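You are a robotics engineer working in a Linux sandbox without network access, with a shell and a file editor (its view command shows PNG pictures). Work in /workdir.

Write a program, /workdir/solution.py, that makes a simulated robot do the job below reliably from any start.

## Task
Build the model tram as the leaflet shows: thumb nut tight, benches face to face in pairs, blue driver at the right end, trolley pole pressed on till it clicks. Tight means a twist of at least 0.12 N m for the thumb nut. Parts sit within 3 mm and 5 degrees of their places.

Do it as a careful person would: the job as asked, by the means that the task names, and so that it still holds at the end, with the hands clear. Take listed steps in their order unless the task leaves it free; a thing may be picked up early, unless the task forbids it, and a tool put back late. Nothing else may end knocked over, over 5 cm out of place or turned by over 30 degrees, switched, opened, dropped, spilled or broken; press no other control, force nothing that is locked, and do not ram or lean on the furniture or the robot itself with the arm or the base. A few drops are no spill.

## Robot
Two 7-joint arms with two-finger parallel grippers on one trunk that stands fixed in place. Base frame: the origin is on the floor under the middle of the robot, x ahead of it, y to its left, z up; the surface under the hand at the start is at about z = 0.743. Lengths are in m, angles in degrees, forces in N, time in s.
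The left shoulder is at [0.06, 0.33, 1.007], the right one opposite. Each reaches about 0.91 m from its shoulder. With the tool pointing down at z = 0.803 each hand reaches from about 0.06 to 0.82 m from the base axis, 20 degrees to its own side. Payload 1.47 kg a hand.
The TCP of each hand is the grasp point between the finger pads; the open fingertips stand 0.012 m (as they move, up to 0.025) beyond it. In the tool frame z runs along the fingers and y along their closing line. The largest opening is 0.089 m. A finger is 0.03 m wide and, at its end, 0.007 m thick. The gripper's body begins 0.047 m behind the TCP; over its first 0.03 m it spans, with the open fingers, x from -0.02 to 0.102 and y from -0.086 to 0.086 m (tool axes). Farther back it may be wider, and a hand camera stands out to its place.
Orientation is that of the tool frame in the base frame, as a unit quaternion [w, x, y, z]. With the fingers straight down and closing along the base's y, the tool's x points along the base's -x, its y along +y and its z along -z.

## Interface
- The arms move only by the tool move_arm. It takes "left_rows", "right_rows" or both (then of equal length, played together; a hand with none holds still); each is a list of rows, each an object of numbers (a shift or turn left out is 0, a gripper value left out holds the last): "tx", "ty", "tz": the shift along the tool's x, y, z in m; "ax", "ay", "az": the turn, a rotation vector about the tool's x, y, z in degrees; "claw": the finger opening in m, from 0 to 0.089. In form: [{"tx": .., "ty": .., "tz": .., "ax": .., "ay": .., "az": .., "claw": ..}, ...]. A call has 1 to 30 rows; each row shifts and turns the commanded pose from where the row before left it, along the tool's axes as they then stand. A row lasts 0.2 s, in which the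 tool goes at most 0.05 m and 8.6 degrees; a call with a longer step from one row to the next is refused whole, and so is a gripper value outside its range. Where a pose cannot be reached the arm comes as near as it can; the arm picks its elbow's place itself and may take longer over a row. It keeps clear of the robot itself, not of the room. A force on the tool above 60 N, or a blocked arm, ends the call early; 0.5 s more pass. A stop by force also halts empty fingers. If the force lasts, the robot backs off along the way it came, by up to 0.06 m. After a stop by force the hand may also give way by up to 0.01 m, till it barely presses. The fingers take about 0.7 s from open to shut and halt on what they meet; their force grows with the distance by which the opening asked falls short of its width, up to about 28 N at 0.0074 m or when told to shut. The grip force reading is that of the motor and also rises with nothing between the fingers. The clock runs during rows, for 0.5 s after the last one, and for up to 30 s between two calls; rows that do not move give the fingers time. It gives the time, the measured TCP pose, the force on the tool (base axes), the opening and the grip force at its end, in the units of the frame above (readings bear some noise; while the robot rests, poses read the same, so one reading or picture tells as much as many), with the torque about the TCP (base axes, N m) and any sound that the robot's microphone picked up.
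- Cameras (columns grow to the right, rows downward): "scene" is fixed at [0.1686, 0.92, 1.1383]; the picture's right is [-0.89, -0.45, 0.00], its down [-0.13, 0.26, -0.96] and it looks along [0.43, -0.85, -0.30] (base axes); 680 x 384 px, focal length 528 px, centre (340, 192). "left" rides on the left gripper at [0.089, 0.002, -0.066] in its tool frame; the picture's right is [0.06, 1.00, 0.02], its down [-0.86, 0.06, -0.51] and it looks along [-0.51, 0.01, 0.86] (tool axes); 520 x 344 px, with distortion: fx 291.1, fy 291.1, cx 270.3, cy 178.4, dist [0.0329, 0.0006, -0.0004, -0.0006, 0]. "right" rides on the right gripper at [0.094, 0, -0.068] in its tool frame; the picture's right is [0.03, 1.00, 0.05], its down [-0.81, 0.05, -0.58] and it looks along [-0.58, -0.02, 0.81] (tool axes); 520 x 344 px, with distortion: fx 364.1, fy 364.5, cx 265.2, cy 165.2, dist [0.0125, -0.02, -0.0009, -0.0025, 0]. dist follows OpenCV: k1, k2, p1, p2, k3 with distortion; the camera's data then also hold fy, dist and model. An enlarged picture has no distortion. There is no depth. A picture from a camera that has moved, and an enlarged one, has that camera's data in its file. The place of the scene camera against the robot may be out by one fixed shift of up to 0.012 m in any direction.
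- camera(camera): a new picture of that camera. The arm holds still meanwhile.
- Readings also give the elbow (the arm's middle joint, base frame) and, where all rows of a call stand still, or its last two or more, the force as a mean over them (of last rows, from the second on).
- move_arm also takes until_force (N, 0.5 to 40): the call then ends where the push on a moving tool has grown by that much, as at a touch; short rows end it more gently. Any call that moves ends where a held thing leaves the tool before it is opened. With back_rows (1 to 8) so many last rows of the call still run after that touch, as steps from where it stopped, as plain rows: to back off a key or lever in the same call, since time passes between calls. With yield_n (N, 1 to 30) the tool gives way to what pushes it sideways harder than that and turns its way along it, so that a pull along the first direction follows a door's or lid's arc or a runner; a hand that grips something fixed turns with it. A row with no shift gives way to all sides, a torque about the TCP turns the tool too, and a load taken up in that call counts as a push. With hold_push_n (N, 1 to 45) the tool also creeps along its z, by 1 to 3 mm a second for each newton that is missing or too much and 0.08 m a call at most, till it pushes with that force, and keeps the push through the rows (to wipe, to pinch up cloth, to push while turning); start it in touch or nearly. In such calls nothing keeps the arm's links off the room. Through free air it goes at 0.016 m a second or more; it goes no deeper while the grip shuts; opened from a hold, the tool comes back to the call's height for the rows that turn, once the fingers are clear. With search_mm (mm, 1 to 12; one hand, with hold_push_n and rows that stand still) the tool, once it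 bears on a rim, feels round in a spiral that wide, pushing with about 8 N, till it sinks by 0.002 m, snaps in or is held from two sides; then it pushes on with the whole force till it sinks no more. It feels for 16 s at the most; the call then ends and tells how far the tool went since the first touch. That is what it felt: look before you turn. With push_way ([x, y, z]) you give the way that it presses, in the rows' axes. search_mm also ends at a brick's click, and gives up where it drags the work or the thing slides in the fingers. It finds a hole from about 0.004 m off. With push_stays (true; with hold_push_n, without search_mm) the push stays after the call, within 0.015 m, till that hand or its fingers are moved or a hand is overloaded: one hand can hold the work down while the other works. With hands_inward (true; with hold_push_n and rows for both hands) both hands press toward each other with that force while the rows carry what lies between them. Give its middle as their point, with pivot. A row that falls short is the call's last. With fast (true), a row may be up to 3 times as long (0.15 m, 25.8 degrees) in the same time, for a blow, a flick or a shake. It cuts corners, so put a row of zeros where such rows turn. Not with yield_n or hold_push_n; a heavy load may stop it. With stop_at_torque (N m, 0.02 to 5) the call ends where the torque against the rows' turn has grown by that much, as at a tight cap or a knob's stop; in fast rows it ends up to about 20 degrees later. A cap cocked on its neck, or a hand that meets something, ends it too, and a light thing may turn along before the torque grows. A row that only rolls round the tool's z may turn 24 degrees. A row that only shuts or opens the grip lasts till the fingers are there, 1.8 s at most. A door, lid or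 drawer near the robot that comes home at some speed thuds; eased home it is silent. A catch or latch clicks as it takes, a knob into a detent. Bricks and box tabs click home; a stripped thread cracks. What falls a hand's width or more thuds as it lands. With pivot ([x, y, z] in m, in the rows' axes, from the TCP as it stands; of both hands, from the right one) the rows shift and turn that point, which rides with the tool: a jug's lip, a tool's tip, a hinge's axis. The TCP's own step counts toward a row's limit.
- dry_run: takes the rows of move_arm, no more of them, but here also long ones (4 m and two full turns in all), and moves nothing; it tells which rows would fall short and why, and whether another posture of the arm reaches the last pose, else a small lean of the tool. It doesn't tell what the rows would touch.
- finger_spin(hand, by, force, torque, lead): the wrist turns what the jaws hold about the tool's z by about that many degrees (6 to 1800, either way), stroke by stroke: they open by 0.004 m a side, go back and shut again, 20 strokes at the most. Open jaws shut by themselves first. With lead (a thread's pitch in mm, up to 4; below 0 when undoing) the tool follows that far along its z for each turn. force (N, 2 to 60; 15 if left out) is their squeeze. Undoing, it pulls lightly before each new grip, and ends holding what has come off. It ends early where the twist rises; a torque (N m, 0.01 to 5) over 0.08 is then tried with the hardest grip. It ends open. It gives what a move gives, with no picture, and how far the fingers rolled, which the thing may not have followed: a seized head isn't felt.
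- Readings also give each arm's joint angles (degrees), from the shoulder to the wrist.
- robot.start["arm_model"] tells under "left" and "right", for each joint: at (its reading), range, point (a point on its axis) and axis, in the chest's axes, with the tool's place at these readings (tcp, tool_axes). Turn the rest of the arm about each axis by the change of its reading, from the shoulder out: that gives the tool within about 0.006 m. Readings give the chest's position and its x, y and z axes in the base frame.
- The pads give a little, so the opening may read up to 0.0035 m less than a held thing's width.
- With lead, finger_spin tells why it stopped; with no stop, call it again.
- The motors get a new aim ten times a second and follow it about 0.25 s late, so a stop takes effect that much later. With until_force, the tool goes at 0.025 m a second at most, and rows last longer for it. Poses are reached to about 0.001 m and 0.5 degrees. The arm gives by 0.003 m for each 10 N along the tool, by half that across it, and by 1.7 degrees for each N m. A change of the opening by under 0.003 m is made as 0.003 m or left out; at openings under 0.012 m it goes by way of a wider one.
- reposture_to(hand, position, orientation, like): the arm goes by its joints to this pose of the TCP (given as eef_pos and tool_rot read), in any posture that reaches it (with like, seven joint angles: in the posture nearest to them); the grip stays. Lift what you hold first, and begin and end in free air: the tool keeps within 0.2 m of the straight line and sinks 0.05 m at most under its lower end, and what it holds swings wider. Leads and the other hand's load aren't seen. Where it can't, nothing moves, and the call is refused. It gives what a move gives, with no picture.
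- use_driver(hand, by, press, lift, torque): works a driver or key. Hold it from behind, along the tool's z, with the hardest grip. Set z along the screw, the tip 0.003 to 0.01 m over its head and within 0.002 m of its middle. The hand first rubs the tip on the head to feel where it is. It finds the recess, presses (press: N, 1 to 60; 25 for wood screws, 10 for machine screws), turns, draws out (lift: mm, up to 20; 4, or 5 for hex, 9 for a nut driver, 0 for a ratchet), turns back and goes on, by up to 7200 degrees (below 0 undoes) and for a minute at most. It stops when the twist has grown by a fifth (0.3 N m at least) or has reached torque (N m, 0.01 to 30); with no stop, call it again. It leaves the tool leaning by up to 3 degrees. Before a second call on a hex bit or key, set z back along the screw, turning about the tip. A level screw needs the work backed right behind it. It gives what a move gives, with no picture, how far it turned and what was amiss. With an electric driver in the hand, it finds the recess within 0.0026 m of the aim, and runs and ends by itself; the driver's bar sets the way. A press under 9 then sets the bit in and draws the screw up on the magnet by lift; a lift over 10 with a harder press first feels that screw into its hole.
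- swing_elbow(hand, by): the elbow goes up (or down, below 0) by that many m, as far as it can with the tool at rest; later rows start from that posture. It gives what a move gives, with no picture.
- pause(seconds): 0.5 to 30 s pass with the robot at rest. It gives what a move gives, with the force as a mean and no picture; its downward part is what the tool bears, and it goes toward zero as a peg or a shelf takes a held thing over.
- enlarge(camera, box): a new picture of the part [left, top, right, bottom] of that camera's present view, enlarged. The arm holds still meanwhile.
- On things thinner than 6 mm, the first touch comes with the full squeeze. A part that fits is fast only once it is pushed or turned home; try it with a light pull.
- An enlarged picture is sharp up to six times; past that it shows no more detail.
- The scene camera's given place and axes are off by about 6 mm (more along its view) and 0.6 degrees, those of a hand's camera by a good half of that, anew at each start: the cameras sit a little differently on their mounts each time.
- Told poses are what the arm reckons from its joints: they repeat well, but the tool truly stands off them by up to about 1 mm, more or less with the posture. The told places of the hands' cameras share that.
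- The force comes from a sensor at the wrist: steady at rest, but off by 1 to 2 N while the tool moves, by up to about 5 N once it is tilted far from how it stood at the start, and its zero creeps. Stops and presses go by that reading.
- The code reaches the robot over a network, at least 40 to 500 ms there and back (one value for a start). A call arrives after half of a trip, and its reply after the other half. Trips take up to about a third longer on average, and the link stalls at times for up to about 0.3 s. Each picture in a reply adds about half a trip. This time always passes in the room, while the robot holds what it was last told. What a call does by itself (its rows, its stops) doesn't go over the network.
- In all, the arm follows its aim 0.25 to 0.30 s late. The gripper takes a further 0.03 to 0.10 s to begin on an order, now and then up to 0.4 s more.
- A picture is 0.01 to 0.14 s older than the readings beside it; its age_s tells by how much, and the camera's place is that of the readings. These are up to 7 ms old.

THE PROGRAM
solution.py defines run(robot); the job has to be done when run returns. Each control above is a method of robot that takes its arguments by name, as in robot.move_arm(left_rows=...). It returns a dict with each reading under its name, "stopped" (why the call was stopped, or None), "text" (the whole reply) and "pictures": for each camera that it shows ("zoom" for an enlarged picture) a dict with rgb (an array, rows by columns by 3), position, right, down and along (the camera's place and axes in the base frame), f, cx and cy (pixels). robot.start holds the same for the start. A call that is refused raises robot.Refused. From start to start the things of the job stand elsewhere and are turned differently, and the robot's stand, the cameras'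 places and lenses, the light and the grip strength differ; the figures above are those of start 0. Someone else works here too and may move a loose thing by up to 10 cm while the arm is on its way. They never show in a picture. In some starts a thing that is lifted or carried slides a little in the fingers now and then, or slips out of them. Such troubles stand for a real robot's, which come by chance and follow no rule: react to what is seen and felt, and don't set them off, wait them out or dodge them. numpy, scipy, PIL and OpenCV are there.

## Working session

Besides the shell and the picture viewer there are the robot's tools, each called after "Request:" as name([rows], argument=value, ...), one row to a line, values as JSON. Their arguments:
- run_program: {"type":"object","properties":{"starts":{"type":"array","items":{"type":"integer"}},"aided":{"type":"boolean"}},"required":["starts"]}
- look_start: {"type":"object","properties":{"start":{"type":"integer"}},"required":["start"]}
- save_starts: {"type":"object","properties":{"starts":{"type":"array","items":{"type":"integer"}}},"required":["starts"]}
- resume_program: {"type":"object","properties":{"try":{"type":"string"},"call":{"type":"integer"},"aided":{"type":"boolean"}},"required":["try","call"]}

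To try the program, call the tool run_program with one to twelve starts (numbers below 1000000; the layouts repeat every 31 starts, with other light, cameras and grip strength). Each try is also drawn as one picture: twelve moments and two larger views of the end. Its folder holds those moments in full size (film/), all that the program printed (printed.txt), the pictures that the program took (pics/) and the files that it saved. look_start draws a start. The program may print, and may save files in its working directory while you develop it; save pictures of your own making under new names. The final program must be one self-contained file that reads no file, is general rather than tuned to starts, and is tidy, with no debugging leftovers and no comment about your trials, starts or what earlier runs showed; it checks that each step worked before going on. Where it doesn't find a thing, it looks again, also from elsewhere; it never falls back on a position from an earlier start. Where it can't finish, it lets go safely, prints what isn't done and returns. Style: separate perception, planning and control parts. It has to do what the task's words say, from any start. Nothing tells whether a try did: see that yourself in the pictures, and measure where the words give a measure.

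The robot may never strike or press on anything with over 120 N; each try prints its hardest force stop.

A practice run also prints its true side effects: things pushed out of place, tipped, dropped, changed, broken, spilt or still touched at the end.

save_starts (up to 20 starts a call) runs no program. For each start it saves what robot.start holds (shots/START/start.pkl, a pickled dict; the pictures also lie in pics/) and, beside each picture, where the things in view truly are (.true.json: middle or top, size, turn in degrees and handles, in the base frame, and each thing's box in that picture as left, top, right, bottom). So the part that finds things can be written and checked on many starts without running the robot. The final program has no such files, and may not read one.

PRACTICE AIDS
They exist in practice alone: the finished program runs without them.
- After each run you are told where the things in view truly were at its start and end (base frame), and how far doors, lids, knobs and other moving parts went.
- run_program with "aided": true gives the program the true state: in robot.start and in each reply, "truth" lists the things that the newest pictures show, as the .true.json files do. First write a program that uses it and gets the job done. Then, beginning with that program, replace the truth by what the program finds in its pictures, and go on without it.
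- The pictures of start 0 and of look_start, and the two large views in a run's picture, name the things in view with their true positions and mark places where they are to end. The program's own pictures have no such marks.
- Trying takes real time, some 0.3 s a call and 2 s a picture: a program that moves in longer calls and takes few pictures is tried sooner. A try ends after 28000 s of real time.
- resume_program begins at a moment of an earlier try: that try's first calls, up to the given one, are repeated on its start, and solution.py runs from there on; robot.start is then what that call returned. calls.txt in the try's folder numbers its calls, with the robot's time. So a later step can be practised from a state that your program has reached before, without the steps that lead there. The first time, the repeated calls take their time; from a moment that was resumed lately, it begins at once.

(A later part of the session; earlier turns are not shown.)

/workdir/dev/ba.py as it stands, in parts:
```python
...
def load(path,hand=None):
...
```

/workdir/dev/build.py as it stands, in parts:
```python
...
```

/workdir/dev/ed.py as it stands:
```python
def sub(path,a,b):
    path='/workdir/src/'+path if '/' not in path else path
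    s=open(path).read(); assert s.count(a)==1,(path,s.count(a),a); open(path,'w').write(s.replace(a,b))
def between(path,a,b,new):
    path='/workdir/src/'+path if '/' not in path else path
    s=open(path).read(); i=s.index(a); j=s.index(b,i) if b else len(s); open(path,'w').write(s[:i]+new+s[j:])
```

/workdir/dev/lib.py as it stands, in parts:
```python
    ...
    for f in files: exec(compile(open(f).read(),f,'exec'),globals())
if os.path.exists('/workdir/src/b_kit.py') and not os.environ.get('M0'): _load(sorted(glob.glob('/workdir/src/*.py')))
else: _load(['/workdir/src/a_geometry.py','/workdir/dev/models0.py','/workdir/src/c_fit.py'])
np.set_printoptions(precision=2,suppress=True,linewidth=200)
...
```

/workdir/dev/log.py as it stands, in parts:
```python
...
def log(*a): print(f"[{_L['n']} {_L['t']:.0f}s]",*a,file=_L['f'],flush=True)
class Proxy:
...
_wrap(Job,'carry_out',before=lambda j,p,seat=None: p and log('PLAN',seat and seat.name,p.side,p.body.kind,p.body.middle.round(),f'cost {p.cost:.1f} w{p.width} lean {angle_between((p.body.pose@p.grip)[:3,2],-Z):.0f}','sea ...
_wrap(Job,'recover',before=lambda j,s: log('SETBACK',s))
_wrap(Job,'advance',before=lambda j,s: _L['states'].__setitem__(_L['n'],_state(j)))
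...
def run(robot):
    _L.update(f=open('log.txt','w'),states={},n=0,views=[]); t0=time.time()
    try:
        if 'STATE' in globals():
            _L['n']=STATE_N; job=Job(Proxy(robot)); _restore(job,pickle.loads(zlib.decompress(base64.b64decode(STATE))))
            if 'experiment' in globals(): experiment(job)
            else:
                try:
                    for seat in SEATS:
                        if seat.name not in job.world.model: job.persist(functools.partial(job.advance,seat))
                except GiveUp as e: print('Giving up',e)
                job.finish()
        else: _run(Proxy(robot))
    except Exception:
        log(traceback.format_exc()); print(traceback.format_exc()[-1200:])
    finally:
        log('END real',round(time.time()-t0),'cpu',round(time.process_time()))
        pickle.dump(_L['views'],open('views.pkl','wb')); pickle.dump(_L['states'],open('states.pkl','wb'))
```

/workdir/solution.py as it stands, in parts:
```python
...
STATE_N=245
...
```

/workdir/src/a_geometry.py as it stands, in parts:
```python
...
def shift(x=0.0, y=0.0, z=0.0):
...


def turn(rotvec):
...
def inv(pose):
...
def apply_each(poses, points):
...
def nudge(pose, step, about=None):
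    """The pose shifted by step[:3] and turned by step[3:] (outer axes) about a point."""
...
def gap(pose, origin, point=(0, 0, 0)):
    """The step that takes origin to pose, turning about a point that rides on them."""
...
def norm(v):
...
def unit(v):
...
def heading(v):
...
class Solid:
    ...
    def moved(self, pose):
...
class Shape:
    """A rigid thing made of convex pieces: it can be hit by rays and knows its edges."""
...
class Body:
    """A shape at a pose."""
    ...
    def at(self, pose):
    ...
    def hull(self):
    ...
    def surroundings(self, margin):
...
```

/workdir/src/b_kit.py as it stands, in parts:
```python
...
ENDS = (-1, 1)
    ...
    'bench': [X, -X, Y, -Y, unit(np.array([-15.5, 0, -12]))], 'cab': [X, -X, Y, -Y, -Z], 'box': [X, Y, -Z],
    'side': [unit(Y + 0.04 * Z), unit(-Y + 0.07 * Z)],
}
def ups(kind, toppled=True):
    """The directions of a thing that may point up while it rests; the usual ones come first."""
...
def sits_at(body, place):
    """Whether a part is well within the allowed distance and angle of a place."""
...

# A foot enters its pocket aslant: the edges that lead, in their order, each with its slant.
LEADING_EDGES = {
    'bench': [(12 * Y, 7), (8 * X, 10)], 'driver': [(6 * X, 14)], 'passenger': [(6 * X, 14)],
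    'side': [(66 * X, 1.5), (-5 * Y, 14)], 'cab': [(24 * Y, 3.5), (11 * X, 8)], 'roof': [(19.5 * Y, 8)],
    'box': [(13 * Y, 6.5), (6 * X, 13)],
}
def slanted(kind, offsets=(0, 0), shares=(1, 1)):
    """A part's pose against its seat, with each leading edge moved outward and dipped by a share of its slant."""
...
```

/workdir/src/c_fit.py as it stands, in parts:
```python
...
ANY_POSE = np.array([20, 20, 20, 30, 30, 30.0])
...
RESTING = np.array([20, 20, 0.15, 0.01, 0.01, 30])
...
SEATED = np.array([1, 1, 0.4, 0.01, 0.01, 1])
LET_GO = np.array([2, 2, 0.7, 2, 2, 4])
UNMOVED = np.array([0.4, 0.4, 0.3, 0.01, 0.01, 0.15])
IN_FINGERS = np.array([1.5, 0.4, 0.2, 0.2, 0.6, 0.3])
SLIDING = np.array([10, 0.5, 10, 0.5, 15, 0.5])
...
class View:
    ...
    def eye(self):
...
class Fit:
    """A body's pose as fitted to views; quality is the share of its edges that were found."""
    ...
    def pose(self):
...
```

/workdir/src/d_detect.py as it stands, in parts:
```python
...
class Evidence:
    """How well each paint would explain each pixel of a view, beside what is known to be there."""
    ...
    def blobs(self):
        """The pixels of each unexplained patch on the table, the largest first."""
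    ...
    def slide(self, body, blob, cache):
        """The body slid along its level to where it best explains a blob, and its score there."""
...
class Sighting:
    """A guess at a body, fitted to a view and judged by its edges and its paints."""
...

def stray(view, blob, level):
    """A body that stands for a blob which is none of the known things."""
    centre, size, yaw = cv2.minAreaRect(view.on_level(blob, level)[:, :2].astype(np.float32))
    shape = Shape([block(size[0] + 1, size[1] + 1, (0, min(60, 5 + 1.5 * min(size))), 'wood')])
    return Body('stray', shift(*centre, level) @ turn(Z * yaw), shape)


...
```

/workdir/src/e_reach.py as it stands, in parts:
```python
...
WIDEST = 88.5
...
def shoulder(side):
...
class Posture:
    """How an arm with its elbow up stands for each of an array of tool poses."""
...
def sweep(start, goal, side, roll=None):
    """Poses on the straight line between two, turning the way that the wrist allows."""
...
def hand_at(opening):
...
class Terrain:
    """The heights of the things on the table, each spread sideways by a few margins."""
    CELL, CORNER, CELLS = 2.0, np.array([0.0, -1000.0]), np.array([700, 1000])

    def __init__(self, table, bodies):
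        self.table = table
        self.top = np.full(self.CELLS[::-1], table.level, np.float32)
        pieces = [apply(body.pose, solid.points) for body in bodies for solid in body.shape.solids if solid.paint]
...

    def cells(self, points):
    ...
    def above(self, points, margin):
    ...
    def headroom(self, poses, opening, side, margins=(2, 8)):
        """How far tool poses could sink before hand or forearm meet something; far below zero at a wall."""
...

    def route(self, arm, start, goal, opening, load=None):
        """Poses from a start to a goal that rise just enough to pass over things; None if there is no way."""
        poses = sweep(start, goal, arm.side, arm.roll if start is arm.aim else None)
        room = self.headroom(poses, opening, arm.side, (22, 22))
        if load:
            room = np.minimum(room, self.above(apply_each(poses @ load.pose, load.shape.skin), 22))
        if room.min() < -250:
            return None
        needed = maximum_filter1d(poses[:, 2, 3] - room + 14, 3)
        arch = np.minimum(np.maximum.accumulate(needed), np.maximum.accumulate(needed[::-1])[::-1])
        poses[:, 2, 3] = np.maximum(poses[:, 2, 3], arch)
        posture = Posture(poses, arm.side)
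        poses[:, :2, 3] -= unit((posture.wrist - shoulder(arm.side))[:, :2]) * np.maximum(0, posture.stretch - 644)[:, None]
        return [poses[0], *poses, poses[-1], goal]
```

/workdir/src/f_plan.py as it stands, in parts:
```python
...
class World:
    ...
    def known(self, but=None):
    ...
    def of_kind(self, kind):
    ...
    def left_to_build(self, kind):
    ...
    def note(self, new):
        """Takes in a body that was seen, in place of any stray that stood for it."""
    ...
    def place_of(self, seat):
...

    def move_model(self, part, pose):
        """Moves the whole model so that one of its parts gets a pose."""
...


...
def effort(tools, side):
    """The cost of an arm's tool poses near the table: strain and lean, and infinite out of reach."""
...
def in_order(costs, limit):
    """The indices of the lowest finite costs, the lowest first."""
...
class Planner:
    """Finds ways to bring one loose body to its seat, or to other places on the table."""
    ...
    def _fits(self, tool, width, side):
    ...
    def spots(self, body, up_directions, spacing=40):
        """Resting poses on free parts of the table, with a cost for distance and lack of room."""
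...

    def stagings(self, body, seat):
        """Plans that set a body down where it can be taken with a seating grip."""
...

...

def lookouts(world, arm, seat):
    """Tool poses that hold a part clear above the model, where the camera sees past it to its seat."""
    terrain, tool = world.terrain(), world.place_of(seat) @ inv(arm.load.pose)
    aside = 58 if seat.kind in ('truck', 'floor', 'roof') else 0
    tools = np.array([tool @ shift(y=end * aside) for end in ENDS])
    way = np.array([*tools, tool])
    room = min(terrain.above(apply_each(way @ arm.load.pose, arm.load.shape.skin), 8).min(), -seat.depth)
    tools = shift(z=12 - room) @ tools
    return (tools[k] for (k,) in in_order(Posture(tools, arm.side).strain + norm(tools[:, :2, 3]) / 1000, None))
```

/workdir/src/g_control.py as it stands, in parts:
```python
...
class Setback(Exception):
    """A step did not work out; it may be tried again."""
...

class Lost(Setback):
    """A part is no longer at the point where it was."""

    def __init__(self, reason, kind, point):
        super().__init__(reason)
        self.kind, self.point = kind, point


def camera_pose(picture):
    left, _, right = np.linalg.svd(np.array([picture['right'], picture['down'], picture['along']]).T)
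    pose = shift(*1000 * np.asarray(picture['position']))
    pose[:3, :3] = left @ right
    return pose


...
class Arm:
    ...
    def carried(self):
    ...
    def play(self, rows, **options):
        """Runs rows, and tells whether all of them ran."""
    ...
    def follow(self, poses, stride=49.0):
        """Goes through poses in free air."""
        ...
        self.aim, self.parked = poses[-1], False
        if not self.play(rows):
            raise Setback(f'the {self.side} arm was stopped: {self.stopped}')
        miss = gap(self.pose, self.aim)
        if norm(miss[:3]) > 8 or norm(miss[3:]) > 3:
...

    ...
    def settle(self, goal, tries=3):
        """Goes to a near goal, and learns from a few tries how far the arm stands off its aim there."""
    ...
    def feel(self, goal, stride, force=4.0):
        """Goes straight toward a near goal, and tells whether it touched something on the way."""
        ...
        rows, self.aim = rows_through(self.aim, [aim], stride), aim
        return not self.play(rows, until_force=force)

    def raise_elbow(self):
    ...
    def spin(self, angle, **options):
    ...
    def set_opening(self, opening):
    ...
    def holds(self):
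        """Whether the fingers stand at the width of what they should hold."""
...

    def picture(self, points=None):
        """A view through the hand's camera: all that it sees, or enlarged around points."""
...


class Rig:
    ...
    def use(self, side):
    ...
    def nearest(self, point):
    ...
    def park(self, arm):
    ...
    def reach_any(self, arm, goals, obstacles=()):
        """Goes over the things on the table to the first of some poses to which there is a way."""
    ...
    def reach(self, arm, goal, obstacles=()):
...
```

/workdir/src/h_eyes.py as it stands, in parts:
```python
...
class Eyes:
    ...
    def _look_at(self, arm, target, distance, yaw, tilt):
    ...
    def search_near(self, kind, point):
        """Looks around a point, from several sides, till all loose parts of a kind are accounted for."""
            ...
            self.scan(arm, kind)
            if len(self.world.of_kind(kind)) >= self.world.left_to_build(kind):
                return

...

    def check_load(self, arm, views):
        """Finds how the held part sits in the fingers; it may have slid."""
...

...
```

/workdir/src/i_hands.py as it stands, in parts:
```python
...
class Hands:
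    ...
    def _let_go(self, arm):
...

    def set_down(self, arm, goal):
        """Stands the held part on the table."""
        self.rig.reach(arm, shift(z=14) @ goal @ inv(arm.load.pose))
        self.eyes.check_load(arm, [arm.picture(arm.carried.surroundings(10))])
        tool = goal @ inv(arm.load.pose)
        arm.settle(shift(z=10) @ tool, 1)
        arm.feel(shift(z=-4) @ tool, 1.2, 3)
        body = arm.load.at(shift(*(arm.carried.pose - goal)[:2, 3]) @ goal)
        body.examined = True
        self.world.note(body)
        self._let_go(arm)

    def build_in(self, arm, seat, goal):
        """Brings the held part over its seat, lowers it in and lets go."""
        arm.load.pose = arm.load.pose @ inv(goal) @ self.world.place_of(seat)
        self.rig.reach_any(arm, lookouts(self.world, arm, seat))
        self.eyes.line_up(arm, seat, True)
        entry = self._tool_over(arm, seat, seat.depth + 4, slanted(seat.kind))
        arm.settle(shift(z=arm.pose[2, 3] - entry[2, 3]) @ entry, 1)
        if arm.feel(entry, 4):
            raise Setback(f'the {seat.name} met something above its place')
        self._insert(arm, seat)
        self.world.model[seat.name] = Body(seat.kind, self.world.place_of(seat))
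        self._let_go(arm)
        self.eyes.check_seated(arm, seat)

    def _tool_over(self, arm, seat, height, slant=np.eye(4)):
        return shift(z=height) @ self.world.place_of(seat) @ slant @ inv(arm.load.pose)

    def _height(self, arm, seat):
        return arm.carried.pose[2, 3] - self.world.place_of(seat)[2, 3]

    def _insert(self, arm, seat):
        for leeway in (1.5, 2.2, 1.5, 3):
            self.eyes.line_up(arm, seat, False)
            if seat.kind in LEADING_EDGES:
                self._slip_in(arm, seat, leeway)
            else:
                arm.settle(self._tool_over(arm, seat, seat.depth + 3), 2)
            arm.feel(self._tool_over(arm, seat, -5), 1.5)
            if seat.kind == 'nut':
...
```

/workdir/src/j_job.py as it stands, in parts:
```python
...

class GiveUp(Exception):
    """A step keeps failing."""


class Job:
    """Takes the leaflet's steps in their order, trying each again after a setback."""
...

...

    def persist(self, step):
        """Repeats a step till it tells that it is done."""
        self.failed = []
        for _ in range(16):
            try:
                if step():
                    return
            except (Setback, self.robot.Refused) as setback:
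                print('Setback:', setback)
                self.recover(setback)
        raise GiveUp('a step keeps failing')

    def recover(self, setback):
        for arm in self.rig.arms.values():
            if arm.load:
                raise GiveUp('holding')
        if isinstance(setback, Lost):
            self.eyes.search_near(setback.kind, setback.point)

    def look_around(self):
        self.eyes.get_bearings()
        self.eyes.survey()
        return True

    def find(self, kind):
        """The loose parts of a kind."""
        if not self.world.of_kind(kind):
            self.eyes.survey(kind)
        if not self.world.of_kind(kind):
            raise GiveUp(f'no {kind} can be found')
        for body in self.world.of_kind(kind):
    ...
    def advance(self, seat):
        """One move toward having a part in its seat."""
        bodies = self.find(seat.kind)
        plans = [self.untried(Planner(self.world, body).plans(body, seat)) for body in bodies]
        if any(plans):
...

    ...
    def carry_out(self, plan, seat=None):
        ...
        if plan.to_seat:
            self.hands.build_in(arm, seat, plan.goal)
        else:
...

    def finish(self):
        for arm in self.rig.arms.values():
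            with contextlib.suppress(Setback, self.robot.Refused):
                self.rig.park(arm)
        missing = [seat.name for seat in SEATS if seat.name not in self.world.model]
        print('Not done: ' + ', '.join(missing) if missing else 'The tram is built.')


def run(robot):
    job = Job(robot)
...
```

```bash
cd /workdir && python3 - <<'E'
import sys; sys.path.insert(0,'dev')
from ed import *
sub('b_kit.py',"""    'side': [unit(Y + 0.04 * Z), unit(-Y + 0.07 * Z)],""","""    'side': [unit(Y + 0.04 * Z), unit(-Y + 0.07 * Z)], 'pole': [Z],""")
# travel height
between('e_reach.py','    def route(',None,'''    def route(self, arm, start, goal, opening, load=None):
        """Poses from a start to a goal that rise just enough to pass over things; None if there is no way."""
        poses = sweep(start, goal, arm.side, arm.roll if start is arm.aim else None)
        room = self.headroom(poses, opening, arm.side, (22, 22))
        lowest = apply_each(poses @ load.pose, load.shape.skin) if load else apply_each(poses, hand_at(round(opening)).fingers)
        if load:
            room = np.minimum(room, self.above(lowest, 22))
        if len(poses) > 2:
            room = np.minimum(room, lowest[..., 2].min(-1) - self.table.level - self.TALLEST_LOOSE)
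        if room.min() < -250:
            return None
        needed = maximum_filter1d(poses[:, 2, 3] - room + 14, 3)
        arch = np.minimum(np.maximum.accumulate(needed), np.maximum.accumulate(needed[::-1])[::-1])
        poses[:, 2, 3] = np.maximum(poses[:, 2, 3], arch)
        posture = Posture(poses, arm.side)
        poses[:, :2, 3] -= unit((posture.wrist - shoulder(arm.side))[:, :2]) * np.maximum(0, posture.stretch - 644)[:, None]
        return [poses[0], *poses, poses[-1], goal]
''')
sub('e_reach.py',"""np.array([700, 1000])
""","""np.array([700, 1000])
    TALLEST_LOOSE = 60.0
""")
# planner
sub('f_plan.py','''    def stagings(self, body, seat):''','''    def set_downs(self, arm):
        """Free places where an arm can stand what it holds, the best first."""
        goals, costs = self.spots(arm.carried, ups(self.kind))
        tools = goals @ inv(arm.load.pose)
        return (goals[k] for (k,) in in_order(costs + effort(tools, arm.side), 600)
                if self._fits(shift(z=8) @ tools[k], arm.width, arm.side))

    def stagings(self, body, seat):''')
between('f_plan.py','def lookouts',None,'''def lookouts(world, arm, seat):
    """Tool poses that hold a part clear above the model, where the camera sees past it to its seat."""
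    part = arm.load.at(world.place_of(seat))
    rise = max(body.hull[:, 2].max() for body in world.model.values()) + 12 - part.hull[:, 2].min()
    aside = 58 if seat.kind in ('truck', 'floor', 'roof') else 0
    tools = np.array([part.pose @ shift(0, end * aside, rise) @ inv(arm.load.pose) for end in ENDS])
    return (tools[k] for (k,) in in_order(Posture(tools, arm.side).strain + norm(tools[:, :2, 3]) / 1000, None))
''')
sub('f_plan.py','''    def move_model(self, part, pose):''','''    def whole_model(self):
        """The plinth with all that is built on it, as one body."""
        plinth = self.model['plinth']
        return Body('plinth', plinth.pose, Shape([solid.moved(inv(plinth.pose) @ body.pose)
                                                  for body in self.model.values() for solid in body.shape.solids]))

    def move_model(self, part, pose):''')
# control
between('g_control.py','class Lost(Setback)','def camera_pose','''class Lost(Setback):
    """A part is no longer at the point where it was."""

    def __init__(self, reason, kind, point):
        super().__init__(reason)
        self.kind, self.point = kind, point


class GiveUp(Exception):
    """The job cannot be finished."""


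''')
sub('g_control.py','''        if not self.play(rows):
            raise Setback(f'the {self.side} arm was stopped: {self.stopped}')
''','''        finished = self.play(rows)
        self.check_grip()
        if not finished:
            raise Setback(f'the {self.side} arm was stopped: {self.stopped}')
''')
sub('g_control.py','''        return not self.play(rows, until_force=force)
''','''        finished = self.play(rows, until_force=force)
        self.check_grip()
        return not finished
''')
sub('g_control.py','''    def picture(self, points=None):''','''    def check_grip(self):
        if self.load and self.opening < min(3.0, 0.3 * self.width):
            dropped, self.load = self.carried, None
            raise Lost(f'the {dropped.kind} slipped out of the fingers', dropped.kind, dropped.middle)
        if self.load and not self.holds() and self.is_grip_sound:
            self.is_grip_sound = False
            raise Setback(f'the {self.load.kind} turned in the fingers')

    def picture(self, points=None):''')
sub('g_control.py','''        if self.load and not self.holds() and self.is_grip_sound:
            self.is_grip_sound = False
            raise Setback(f'the {self.load.kind} turned in the fingers')
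''','')
# eyes
between('h_eyes.py','    def check_load',None,'''    def find_model(self):
        """Looks for the model from high above, in case that it was moved."""
        world, model = self.world, self.world.whole_model()
        arm = self.rig.nearest(model.middle)
        arm.set_opening(WIDEST)
        for around in (0, 50, -50):
            self._look_at(arm, model.middle, 420, heading(model.middle - shoulder(arm.side)) + around, 15)
            evidence = Evidence(arm.picture(), [body for body in world.known() if body not in world.model.values()])
            sighting = find_again(evidence, model)
            if sighting.is_sound:
                world.move_model(world.model['plinth'], sighting.body.pose)
                return
        raise Setback('the model cannot be found')

    def check_load(self, arm, views):
        """Finds how the held part sits in the fingers; it may have slid."""
        held, others, axes = arm.carried, self.world.known(), arm.pose[:3, :3]
        steady = Fit(held, views, others, IN_FINGERS, 2, axes)
        slid = Fit(held, views, others, SLIDING, 10, axes)
        best = slid if slid.quality > steady.quality + 0.08 else steady
        if best.quality < 0.35 or not arm.holds():
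            raise Setback(f'the {held.kind} does not sit right in the fingers')
        arm.load.pose = inv(arm.pose) @ best.pose

    def line_up(self, arm, seat, first):
        """Finds, in the same pictures, the held part and the part that it goes on."""
        base, held = self.world.model[seat.base], arm.carried
        views = [arm.picture()]
        if held.shape.radius < 50:
            views.append(arm.picture(np.vstack([held.hull, held.at(self.world.place_of(seat)).surroundings(8)])))
        self.check_load(arm, views)
        fit = Fit(base, views, [*self.world.known(base), arm.carried], *((RESTING, 6) if first else (UNMOVED, 1.5)))
        if fit.quality > 0.55:
            self.world.move_model(base, fit.pose)
        elif first:
            raise Lost('the model is not where it was', 'plinth', base.middle)

    def check_seated(self, arm, seat):
        """Makes sure that a part which was let go sits in its place, in doubt from two more sides."""
        part = self.world.model[seat.name]
        if self._is_seated(part, seat, [arm.picture(part.surroundings(20))]):
            return
        arm, views = self.rig.nearest(part.middle), []
        for around in (60, -60):
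            self._look_at(arm, part.middle, 230, heading(part.middle - shoulder(arm.side)) + around, 10)
            views.append(arm.picture(part.surroundings(20)))
        if not self._is_seated(part, seat, views):
            del self.world.model[seat.name]
            fit = Fit(part, views, self.world.known(), ANY_POSE, 10)
            if fit.quality > 0.65:
                self.world.note(fit.body)
            raise Lost(f'the {seat.name} does not sit in its place', seat.kind, part.middle)

    def _is_seated(self, part, seat, views):
        world, base = self.world, self.world.model[seat.base]
        below = Fit(base, views, world.known(base), NUDGED, 4)
        if below.quality > 0.5 and below.count > 80:
            world.move_model(base, below.pose)
        snug, free = (Fit(part, views, world.known(part), freedom, reach) for freedom, reach in ((SEATED, 2), (LET_GO, 5)))
        fit = free if free.quality > snug.quality + 0.15 else snug
        if fit.quality < 0.5 or not sits_at(fit.body, part.pose):
            return False
        part.pose = shift(*fit.pose[:2, 3], part.pose[2, 3]) @ turn(Z * (heading(fit.pose[:, 1]) - 90))
        return True
''')
sub('c_fit.py','''LET_GO =''','''NUDGED = np.array([3, 3, 0.15, 0.01, 0.01, 1])
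LET_GO =''')
sub('c_fit.py','''UNMOVED = np.array([0.4, 0.4, 0.3, 0.01, 0.01, 0.15])''','''UNMOVED = np.array([0.5, 0.5, 0.15, 0.01, 0.01, 0.15])''')
sub('d_detect.py','''def stray(view, blob, level):''','''def find_again(evidence, body):
    """The best sighting of a large body that may have been pushed away and turned."""
    tries = [(2, body)]
    for blob in evidence.blobs()[:2]:
        cache = {}
        tries += [evidence.slide(body.at(body.pose @ turn(Z * yaw)), blob, cache) for yaw in range(-60, 61, 4)]
    return max((Sighting(evidence, moved) for _, moved in sorted(tries, key=lambda t: -t[0])[:5]), key=lambda s: s.score)


def stray(view, blob, level):''')
# hands
between('i_hands.py','    def set_down',None,'''    def set_down(self, arm, goal):
        """Stands the held part on the table."""
        self.rig.reach(arm, shift(z=22) @ goal @ inv(arm.load.pose))
        self.eyes.check_load(arm, [arm.picture(arm.carried.surroundings(10))])
        arm.settle(shift(z=10) @ goal @ inv(arm.load.pose), 1)
        self._lower(arm, goal).examined = True

    def put_away(self, arm):
        """Frees a hand after a setback, feeling its way down from well above the table."""
        goals = itertools.islice(Planner(self.world, arm.load).set_downs(arm), 0, None, 12)
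        self.rig.reach_any(arm, (shift(z=40) @ goal @ inv(arm.load.pose) for goal in goals))
        return self._lower(arm, shift(z=-40) @ arm.aim @ arm.load.pose)

    def _lower(self, arm, goal):
        arm.feel(shift(z=-5) @ goal @ inv(arm.load.pose), 1.5, 3)
        body = arm.load.at(shift(*(arm.carried.pose - goal)[:2, 3]) @ goal)
        self.world.note(body)
        self._let_go(arm)
        return body

    def build_in(self, arm, seat, plan):
        """Brings the held part over its seat, lowers it in and lets go."""
        likeness = inv(plan.goal) @ self.world.place_of(seat)
        arm.load.pose = arm.load.pose @ likeness
        self.rig.reach_any(arm, lookouts(self.world, arm, seat))
        self.eyes.line_up(arm, seat, True)
        if not is_grip_usable(seat.kind, gap(arm.load.pose, inv(plan.grip) @ likeness)):
            raise Setback(f'the {seat.name} slid too far in the fingers')
        entry = self._tool_over(arm, seat, seat.depth + 4, slanted(seat.kind))
        arm.settle(shift(z=arm.pose[2, 3] - entry[2, 3]) @ entry, 1)
        if arm.feel(entry, 4):
            raise Setback(f'the {seat.name} met something above its place')
        self._insert(arm, seat)
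        if seat.kind == 'nut':
            self._tighten(arm, seat)
        if seat.kind == 'pole':
            self._press_on(arm, seat)
        self.world.model[seat.name] = Body(seat.kind, self.world.place_of(seat))
        self._let_go(arm)
        self.eyes.check_seated(arm, seat)

    def _tool_over(self, arm, seat, height, slant=np.eye(4)):
        return shift(z=height) @ self.world.place_of(seat) @ slant @ inv(arm.load.pose)

    def _height(self, arm, seat):
        return arm.carried.pose[2, 3] - self.world.place_of(seat)[2, 3]

    def _insert(self, arm, seat):
        """Lowers the part till it bears, and makes sure that it has sunk as far as it goes without force."""
        for leeway, aside in ((1.5, 0), (2.2, 0), (1.5, 1.2), (3, -1.2)):
            self.eyes.line_up(arm, seat, False)
            if seat.kind in LEADING_EDGES:
                self._slip_in(arm, seat, leeway)
                arm.feel(self._tool_over(arm, seat, -5), 1.5)
            else:
                arm.settle(self._tool_over(arm, seat, seat.depth + 3, shift(aside)), 2)
                arm.feel(self._tool_over(arm, seat, -5, shift(aside)), 1.5)
            if self._height(arm, seat) < LOOSE_HEIGHTS.get(seat.kind, 0) + 2:
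                return
            arm.follow([shift(z=4) @ arm.aim])
        raise Setback(f'the {seat.name} does not go in')

    def _slip_in(self, arm, seat, leeway):
        """Dips a corner of the foot into its pocket, then slides it to each wall in turn and rights it there."""
        offsets, shares = [-leeway, -leeway], [1, 1]
        dipped = self._tool_over(arm, seat, 0, slanted(seat.kind, offsets))
        arm.settle(shift(z=seat.depth + 2.5) @ dipped, 1)
        arm.feel(shift(z=-3) @ dipped, 1.2, 3)
        height = arm.pose[2, 3] - dipped[2, 3] + (0.8 if seat.kind == 'roof' else -1.0)
        slants = [slanted(seat.kind, offsets)]
        for k in range(len(LEADING_EDGES[seat.kind])):
            for offsets[k], shares[k] in ((leeway / 2, 1), (leeway, 0), (0, 0)):
                slants.append(slanted(seat.kind, offsets, shares))
        arm.follow([nudge(self._tool_over(arm, seat, height, slant), arm.offset) for slant in slants], 1)

    def _tighten(self, arm, seat):
        """Spins the nut down its post till the wrist feels a twist safely above the one asked for."""
        for _ in range(8):
            height = self._height(arm, seat)
            arm.spin(float(np.clip(360 * height, 450, 1800)), lead=1, torque=0.17 if height > -1 else 0.135)
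            if 'nothing' in arm.text:
                point, arm.load = arm.carried.middle, None
                raise Lost('the thumb nut is not on its post', 'nut', point)
            if 'rose to the torque' in arm.text:
                if self._height(arm, seat) < 2:
                    return
                arm.spin(-540, lead=-1)
            elif height < -2:
                break
        self._let_go(arm)
        raise GiveUp('the thumb nut does not get tight')

    def _press_on(self, arm, seat):
        self._height(arm, seat)
        arm.feel(shift(z=-25) @ arm.pose, 1, 40)
        self._height(arm, seat)
''')
sub('b_kit.py','''# A foot enters its pocket aslant''','''# How high above its seat a part stays till it is turned or pressed home.
LOOSE_HEIGHTS = {'nut': 6.5, 'pole': 4}


def is_grip_usable(kind, slip):
    """Whether the fingers still clear a part's neighbours after it slid by a step, in the tool's axes."""
    return abs(slip[0]) < (3.5 if kind in ('driver', 'passenger', 'nut') else 7) and slip[2] > -2 and abs(slip[4]) < 10


# A foot enters its pocket aslant''')
# job
between('j_job.py','class GiveUp','class Job','')
between('j_job.py','    def persist','    def look_around','''    def persist(self, step):
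        """Repeats a step till it tells that it is done, clearing up after each setback."""
        self.failed, pending = [], []
        for _ in range(20):
            try:
                if pending:
                    self.recover(pending[0], len(pending))
                    pending = []
                if step():
                    return
            except (Setback, self.robot.Refused) as setback:
                print('Setback:', setback)
                pending.append(setback)
        raise GiveUp('a step keeps failing')

    def recover(self, setback, attempt):
        """Frees the hands, and looks at what may have changed."""
        lost = [(setback.kind, setback.point)] if isinstance(setback, Lost) else []
        for arm in self.rig.arms.values():
            if arm.load:
                body = self.hands.put_away(self.rig.use(arm.side))
                lost.append((body.kind, body.middle))
        if attempt > 2 or isinstance(setback, Changed):
            return
        if self.world.model:
            self.eyes.find_model()
        for kind, point in lost or [(None, tool[:3, 3]) for _, tool in self.failed[-1:]]:
            self.eyes.search_near(kind, point)

''')
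sub('j_job.py','''        bodies = self.find(seat.kind)
''','''        if seat.name in self.world.model:
            self.eyes.check_seated(self.rig.nearest(self.world.place_of(seat)[:3, 3]), seat)
            return True
        bodies = self.find(seat.kind)
''')
sub('j_job.py','self.hands.build_in(arm, seat, plan.goal)','self.hands.build_in(arm, seat, plan)')
between('j_job.py','    def finish','        missing','''    def finish(self):
        """Sets down what is still held, takes both hands clear and tells how the job stands."""
        for arm in sorted(self.rig.arms.values(), key=lambda arm: not arm.load):
            for _ in range(3):
                with contextlib.suppress(Setback, self.robot.Refused):
                    if arm.load:
                        self.hands.put_away(arm)
                    self.rig.park(arm)
''')
sub('h_eyes.py','''            if len(self.world.of_kind(kind)) >= self.world.left_to_build(kind):''','''            if not kind or len(self.world.of_kind(kind)) >= self.world.left_to_build(kind):''')
s=open('dev/log.py').read()
s=s.replace("before=lambda j,s: log('SETBACK',s)","before=lambda j,s,n: log('SETBACK',s,n)")
s=s.replace("_L['n']=STATE_N; job=Job(Proxy(robot));","_L['n']=STATE_N; job=Job(Proxy(robot));")
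open('dev/log.py','w').write(s)
E
python3 dev/build.py dev/log.py; grep "fit line_up\|fit check_seated" runs/016*/log.txt | cut -c1-120 | head -30
```

```text
2362 lines
[126 197s]     fit line_up plinth q=0.80 n=771 [-1.85 -0.26  1.23  0.    0.   -0.05]
[130 201s]     fit line_up plinth q=0.76 n=698 [ 0.49  0.03 -0.07  0.    0.   -0.03]
[138 215s]     fit check_seated wheelset q=0.91 n=551 [-0.07  1.5   0.6  -1.3  -0.08  0.07]
[151 238s]     fit line_up plinth q=0.78 n=682 [-0.54  0.47  0.14 -0.    0.   -0.15]
[155 243s]     fit line_up plinth q=0.77 n=568 [ 0.48 -0.2  -0.14 -0.   -0.    0.04]
[163 257s]     fit check_seated wheelset q=0.90 n=484 [ 0.1   1.16  1.06 -2.78 -0.19  0.4 ]
[176 278s]     fit line_up plinth q=0.66 n=337 [ 0.25  0.24 -0.43 -0.    0.    0.75]
[179 282s]     fit line_up plinth q=0.78 n=274 [ 1.11  0.51  0.49  0.   -0.   -0.47]
[187 298s]     fit check_seated truck q=0.93 n=628 [-0.47 -0.71 -0.77  0.21  0.19 -0.25]
[199 320s]     fit line_up truck q=0.88 n=356 [-0.19 -0.41 -0.54 -0.    0.    0.02]
[202 324s]     fit line_up truck q=0.00 n=0 [0. 0. 0. 0. 0. 0.]
[210 340s]     fit check_seated floor q=0.83 n=806 [ 0.16 -0.26  0.51 -0.19  0.2  -0.32]
[242 392s]     fit line_up floor q=0.87 n=657 [-0.9  -0.01  0.15 -0.   -0.    0.08]
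[246 396s]     fit line_up floor q=0.88 n=617 [-0.19  0.24 -0.18 -0.    0.    0.05]
[258 432s]     fit check_seated nut q=0.19 n=330 [-1.52 -2.08  1.03  1.92  0.39  0.37]
```

```bash
cd /workdir && python3 - <<'E'
import sys; sys.path.insert(0,'dev')
from ed import *
sub('c_fit.py','NUDGED = np.array([3, 3, 0.15, 0.01, 0.01, 1])','NUDGED = np.array([5, 5, 0.4, 0.01, 0.01, 2])')
sub('h_eyes.py','((RESTING, 6) if first','((NUDGED, 6) if first')
E
python3 dev/build.py dev/log.py
```

```text
2362 lines
```

Request:
run_program(starts=[7,3], aided=true)

```text
start 7: the program ran to its end; ended at 1354 s after 776 calls; force stops 0; side effects: none; picture: runs/025_start7/film.png
truly, at the start (base frame, m): cobbled plinth middle [0.623, -0.021, 0.78], turned -79.0 degrees; wheelset middle [0.61, -0.36, 0.759], turned 125.0 degrees; wheelset middle [0.425, -0.472, 0.759], turned -81.0 degrees; tram truck middle [0.483, 0.136, 0.761], turned -18.0 degrees; tram floor middle [0.462, -0.069, 0.752], turned 80.0 degrees; tram bench middle [0.442, 0.234, 0.763], turned 89.0 degrees; tram bench middle [0.601, -0.266, 0.763], turned -142.0 degrees; tram bench middle [0.48, -0.342, 0.763], turned 11.0 degrees; tram bench middle [0.445, 0.514, 0.763], turned -92.0 degrees; driver figure middle [0.663, -0.269, 0.768], turned -105.0 degrees; passenger figure middle [0.539, -0.187, 0.768], turned -116.0 degrees; tram side middle [0.52, 0.32, 0.78], turned -72.0 degrees; tram side middle [0.562, 0.334, 0.78], turned 108.0 degrees; tram cab middle [0.439, -0.375, 0.776], turned -61.0 degrees; tram cab middle [0.571, -0.525, 0.776], turned -117.0 degrees; tram roof middle [0.772, 0.347, 0.764], turned 81.0 degrees
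truly, at the end (base frame, m): cobbled plinth middle [0.621, -0.02, 0.78], turned -78.0 degrees; tram truck middle [0.621, -0.02, 0.785], turned -78.0 degrees; tram floor middle [0.621, -0.021, 0.796], turned 102.0 degrees; tram bench middle [0.626, -0.044, 0.81], turned -78.0 degrees; tram bench middle [0.61, 0.032, 0.81], turned -78.0 degrees; tram bench middle [0.632, -0.073, 0.81], turned 102.0 degrees; tram bench middle [0.616, 0.003, 0.81], turned 102.0 degrees; passenger figure middle [0.606, 0.052, 0.815], turned -91.0 degrees; tram side middle [0.601, -0.025, 0.823], turned -78.0 degrees; tram side middle [0.462, 0.03, 0.776], turned -120.0 degrees; tram cab middle [0.439, -0.375, 0.776], turned -61.0 degrees; tram cab middle [0.571, -0.525, 0.776], turned -117.0 degrees; tram roof middle [0.772, 0.347, 0.764], turned 81.0 degrees; destination box middle [0.757, -0.074, 0.757], turned -1.0 degrees; trolley pole middle [0.787, -0.277, 0.756], turned -74.0 degrees; wheel rest middle [0.406, 0.37, 0.753], turned -77.0 degrees
Setback: the driver lies a little differently
Setback: the driver lies a little differently
Setback: the passenger lies a little differently
Setback: the passenger lies a little differently
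Giving up: a step keeps failing
Not done: far side, right cab, left cab, roof, right destination box, left destination box, trolley pole

start 3: the program ran to its end; ended at 976 s after 305 calls; force stops 0; side effects: none; picture: runs/025_start3/film.png
truly, at the start (base frame, m): cobbled plinth middle [0.716, 0.036, 0.764], turned -84.0 degrees; wheelset middle [0.706, 0.231, 0.743], turned 75.0 degrees; wheelset middle [0.603, -0.321, 0.743], turned 116.0 degrees; tram truck middle [0.411, 0.339, 0.745], turned -54.0 degrees; tram floor middle [0.488, 0.104, 0.736], turned 93.0 degrees; tram bench middle [0.398, -0.141, 0.746], turned 9.0 degrees; tram bench middle [0.399, -0.036, 0.746], turned -87.0 degrees; tram bench middle [0.548, -0.381, 0.746], turned 82.0 degrees; tram bench middle [0.44, -0.288, 0.746], turned 68.0 degrees; driver figure middle [0.447, -0.168, 0.751], turned -50.0 degrees; passenger figure middle [0.535, -0.045, 0.751], turned -173.0 degrees; tram side middle [0.519, 0.35, 0.764], turned -69.0 degrees; tram side middle [0.56, 0.366, 0.764], turned 111.0 degrees; tram cab middle [0.499, -0.252, 0.76], turned -141.0 degrees; tram cab middle [0.431, -0.234, 0.76], turned -120.0 degrees; tram roof middle [0.674, 0.401, 0.747], turned 84.0 degrees
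truly, at the end (base frame, m): cobbled plinth middle [0.457, 0.123, 0.764], turned -86.0 degrees; wheelset middle [0.461, 0.091, 0.76], turned -87.0 degrees; tram truck middle [0.457, 0.122, 0.769], turned 93.0 degrees; tram floor middle [0.457, 0.122, 0.78], turned 93.0 degrees; tram bench middle [0.398, -0.141, 0.746], turned 9.0 degrees; tram bench middle [0.52, -0.161, 0.746], turned -90.0 degrees; tram bench middle [0.548, -0.381, 0.746], turned 82.0 degrees; tram bench middle [0.44, -0.288, 0.746], turned 68.0 degrees; driver figure middle [0.447, -0.168, 0.751], turned -50.0 degrees; passenger figure middle [0.535, -0.045, 0.751], turned -173.0 degrees; tram side middle [0.519, 0.35, 0.764], turned -69.0 degrees; tram side middle [0.56, 0.366, 0.764], turned 111.0 degrees; tram cab middle [0.499, -0.252, 0.76], turned -141.0 degrees; tram cab middle [0.431, -0.234, 0.76], turned -120.0 degrees; tram roof middle [0.674, 0.401, 0.747], turned 84.0 degrees; destination box middle [0.648, 0.571, 0.74], turned -39.0 degrees
Giving up: the thumb nut does not get tight
Not done: thumb nut, bench 1, bench 2, bench 3, bench 4, driver, passenger, near side, far side, right cab, left cab, roof, right destination box, left destination box, trolley pole
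```

```bash
cd /workdir; ls runs | tail -3; cat > dev/sl.sh <<'E'
#!/bin/bash
# short log
grep -h "PLAN\|SETBACK\|HEIGHT\|END\|REFUSED\|Error\|   <\|CAL" /workdir/runs/$1*/log.txt | sed 's/ T \[[^]]*\]//; s/F \[[^]]*\]//; s/  */ /g' | cut -c1-${2:-150}
E
chmod +x dev/sl.sh; dev/sl.sh 025
```

```text
024_start7
025_start3
025_start7
[46 82s] CAL right 731.84 [ 1.06 -0.62 -4.37 -0.34 -0.04 -0.19]
[67 113s] CAL left 732.04 [ 0.77 -2.91 -4.56 0. -0.24 0.18]
[120 201s] PLAN None right floor [488. 105. 736.] cost 5.4 w58 lean 0 [ 760. -320. 732.]
[138 238s] PLAN None left bench [398. -35. 746.] cost 2.4 w24 lean 0 [ 520. -160. 732.]
[156 272s] PLAN None left plinth [717. 36. 764.] cost 2.6 w20 lean 15 [460. 120. 732.]
[172 299s] PLAN left wheelset right wheelset [ 603. -322. 743.] cost 0.0 w52 lean 0 seat
[194 339s] HEIGHT left wheelset 1.41 off [-0.57 0.9 1.41]
[197 342s] PLAN right wheelset left wheelset [706. 232. 743.] cost 0.0 w52 lean 0 seat
[220 383s] HEIGHT right wheelset 0.75 off [0.15 0.48 0.75]
[223 386s] PLAN truck left truck [411. 340. 745.] cost 0.0 w50 lean 0 seat
[244 429s] HEIGHT truck -0.61 off [ 0.28 0.25 -0.61]
[247 431s] PLAN floor right floor [ 760. -320. 736.] cost 0.2 w58 lean 0 seat
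[267 470s] HEIGHT floor 0.20 off [0. 0.93 0.2 ]
[270 473s] PLAN thumb nut left nut [582. 36. 738.] cost 0.0 w20.3 lean 0 seat
[292 508s] HEIGHT thumb nut 6.42 off [-0.1 -0.19 6.42]
[292 508s] HEIGHT thumb nut 6.42 off [-0.1 -0.19 6.42]
[293 578s] < finger_spin fingers rolled: 1190.0 | strokes: 8
[293 578s] HEIGHT thumb nut 3.72 off [-0.3 1.07 3.72]
[294 655s] < finger_spin fingers rolled: 1041.0 | strokes: 8
[294 655s] HEIGHT thumb nut 1.12 off [-2.12 1.02 1.12]
[295 702s] < finger_spin fingers rolled: 450.0 | strokes: 6
[295 702s] HEIGHT thumb nut 1.51 off [-2.65 -0.83 1.51]
[296 718s] < finger_spin fingers rolled: 100.0 | strokes: 3 | stopped: the twist at the wrist rose to the torque asked for
[296 718s] HEIGHT thumb nut 2.11 off [-2.09 -0.94 2.11]
[297 755s] < finger_spin fingers rolled: -540.0 | strokes: 4
[297 755s] HEIGHT thumb nut 3.52 off [-3.27 -2.88 3.52]
[298 818s] < finger_spin fingers rolled: 1020.0 | strokes: 8
[298 818s] HEIGHT thumb nut 2.42 off [-3.9 -3.91 2.42]
[299 876s] < finger_spin fingers rolled: 873.0 | strokes: 6
[299 876s] HEIGHT thumb nut 1.82 off [-4.57 -3.51 1.82]
[300 923s] < finger_spin fingers rolled: 656.0 | strokes: 5
[300 923s] HEIGHT thumb nut 1.32 off [-6.89 -2.5 1.32]
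[301 969s] < finger_spin fingers rolled: 474.0 | strokes: 7
[305 976s] END real 1043 cpu 49
[44 71s] CAL right 748.55 [ 4.91 0.5 -9.76 -0.21 0.15 -0.37]
[66 103s] CAL left 748.5 [ 0.25 -0.07 -4.5 -0.18 0.15 -0.29]
[111 173s] PLAN left wheelset right wheelset [ 610. -359. 759.] cost 0.0 w52 lean 0 seat
[132 210s] HEIGHT left wheelset 1.06 off [-0.57 0.84 1.06]
[135 212s] PLAN right wheelset right wheelset [ 424. -471. 759.] cost 0.0 w52 lean 0 seat
[155 248s] HEIGHT right wheelset 0.93 off [-0.6 0.19 0.93]
[158 250s] PLAN truck left truck [483. 137. 761.] cost 0.0 w50 lean 0 seat
[178 287s] HEIGHT truck 0.13 off [-0.35 0.03 0.13]
[181 290s] PLAN floor left floor [463. -68. 753.] cost 0.0 w58 lean 0 seat
[199 318s] HEIGHT floor 0.05 off [0.01 0.08 0.05]
[202 321s] PLAN thumb nut right nut [ 455. -411. 755.] cost 0.0 w20.3 lean 0 seat
[224 353s] HEIGHT thumb nut 6.27 off [ 0.11 -0.09 6.27]
[224 353s] HEIGHT thumb nut 6.27 off [ 0.11 -0.09 6.27]
[225 422s] < finger_spin fingers rolled: 1140.0 | strokes: 7
[225 422s] HEIGHT thumb nut 3.57 off [-0.09 -0.29 3.57]
[226 498s] < finger_spin fingers rolled: 1041.0 | strokes: 8 | stopped: the twist at the wrist rose to the torque asked for
[226 498s] HEIGHT thumb nut 0.17 off [ 0.56 -0.23 0.17]
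[229 500s] PLAN bench 1 right bench [ 600. -266. 763.] cost 0.0 w24 lean 0 seat
[250 534s] HEIGHT bench 1 -0.52 off [-0.18 0.04 -0.52]
[253 537s] PLAN bench 2 left bench [445. 515. 763.] cost 0.0 w24 lean 0 seat
[276 578s] HEIGHT bench 2 -0.55 off [ 0.37 1.53 -0.55]
[279 581s] PLAN bench 3 right bench [443. 235. 763.] cost 0.0 w24 lean 0 seat
[302 626s] HEIGHT bench 3 -0.25 off [-0.02 2.36 -0.25]
[305 629s] PLAN bench 4 right bench [ 480. -342. 763.] cost 6.6 w24 lean 0 [ 560. -320. 749.]
[321 655s] PLAN bench 4 right bench [ 561. -320. 763.] cost 0.0 w24 lean 0 seat
[343 695s] HEIGHT bench 4 5.20 off [ 0.36 -2.89 5.2 ]
[350 708s] HEIGHT bench 4 0.36 off [ 0.5 -0.39 0.36]
[353 711s] PLAN driver right driver [ 662. -269. 768.] cost 0.0 w12 lean 0 seat
[357 717s] SETBACK the driver lies a little differently 1
[357 717s] PLAN driver right driver [ 662. -269. 768.] cost 0.0 w12 lean 0 seat
[361 720s] SETBACK the driver lies a little differently 1
[361 720s] PLAN driver right driver [ 662. -270. 768.] cost 0.0 w12 lean 0 seat
[382 752s] HEIGHT driver -0.57 off [ 1.59 0.03 -0.57]
[385 755s] PLAN passenger left passenger [ 540. -186. 768.] cost 0.3 w12 lean 0 seat
[391 767s] SETBACK the passenger lies a little differently 1
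[391 767s] PLAN passenger left passenger [ 540. -187. 768.] cost 0.4 w12 lean 0 seat
[397 779s] SETBACK the passenger lies a little differently 1
[397 779s] PLAN passenger left passenger [ 539. -187. 768.] cost 0.3 w12 lean 0 seat
[418 810s] HEIGHT passenger -0.36 off [ 1.03 0.45 -0.36]
[430 827s] PLAN near side left side [520. 321. 780.] cost 0.0 w4 lean 0 seat
[449 863s] HEIGHT near side -0.06 off [ 0.09 1.23 -0.06]
[452 866s] PLAN far side left side [563. 334. 780.] cost 4.1 w4 lean 0 [460. 30. 749.]
[469 900s] PLAN far side left side [459. 30. 777.] cost 2.6 w4 lean 0 [460. 30. 749.]
[485 928s] PLAN far side left side [460. 29. 777.] cost 2.6 w4 lean 0 [460. 30. 749.]
[501 952s] PLAN far side left side [461. 30. 777.] cost 2.6 w4 lean 0 [460. 30. 749.]
[517 975s] PLAN far side left side [459. 30. 777.] cost 2.6 w4 lean 0 [460. 30. 749.]
[533 999s] PLAN far side left side [460. 30. 777.] cost 2.6 w4 lean 0 [460. 30. 749.]
[549 1023s] PLAN far side left side [460. 30. 777.] cost 2.6 w4 lean 0 [460. 30. 749.]
[565 1046s] PLAN far side left side [461. 29. 777.] cost 2.6 w4 lean 0 [460. 30. 749.]
[581 1069s] PLAN far side left side [461. 30. 777.] cost 2.6 w4 lean 0 [460. 30. 749.]
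[597 1092s] PLAN far side left side [460. 30. 777.] cost 2.6 w4 lean 0 [460. 30. 749.]
[613 1115s] PLAN far side left side [460. 30. 777.] cost 2.6 w4 lean 0 [460. 30. 749.]
[629 1139s] PLAN far side left side [461. 30. 777.] cost 2.6 w4 lean 0 [460. 30. 749.]
[645 1162s] PLAN far side left side [460. 30. 777.] cost 2.6 w4 lean 0 [460. 30. 749.]
[661 1184s] PLAN far side left side [461. 30. 777.] cost 2.6 w4 lean 0 [460. 30. 749.]
[677 1208s] PLAN far side left side [460. 29. 777.] cost 2.6 w4 lean 0 [460. 30. 749.]
[693 1231s] PLAN far side left side [461. 30. 777.] cost 2.6 w4 lean 0 [460. 30. 749.]
[709 1255s] PLAN far side left side [461. 30. 777.] cost 2.6 w4 lean 0 [460. 30. 749.]
[725 1278s] PLAN far side left side [460. 30. 777.] cost 2.6 w4 lean 0 [460. 30. 749.]
[741 1301s] PLAN far side left side [459. 30. 777.] cost 2.6 w4 lean 0 [460. 30. 749.]
[757 1324s] PLAN far side left side [460. 31. 777.] cost 2.6 w4 lean 0 [460. 30. 749.]
[776 1354s] END real 1201 cpu 105
```

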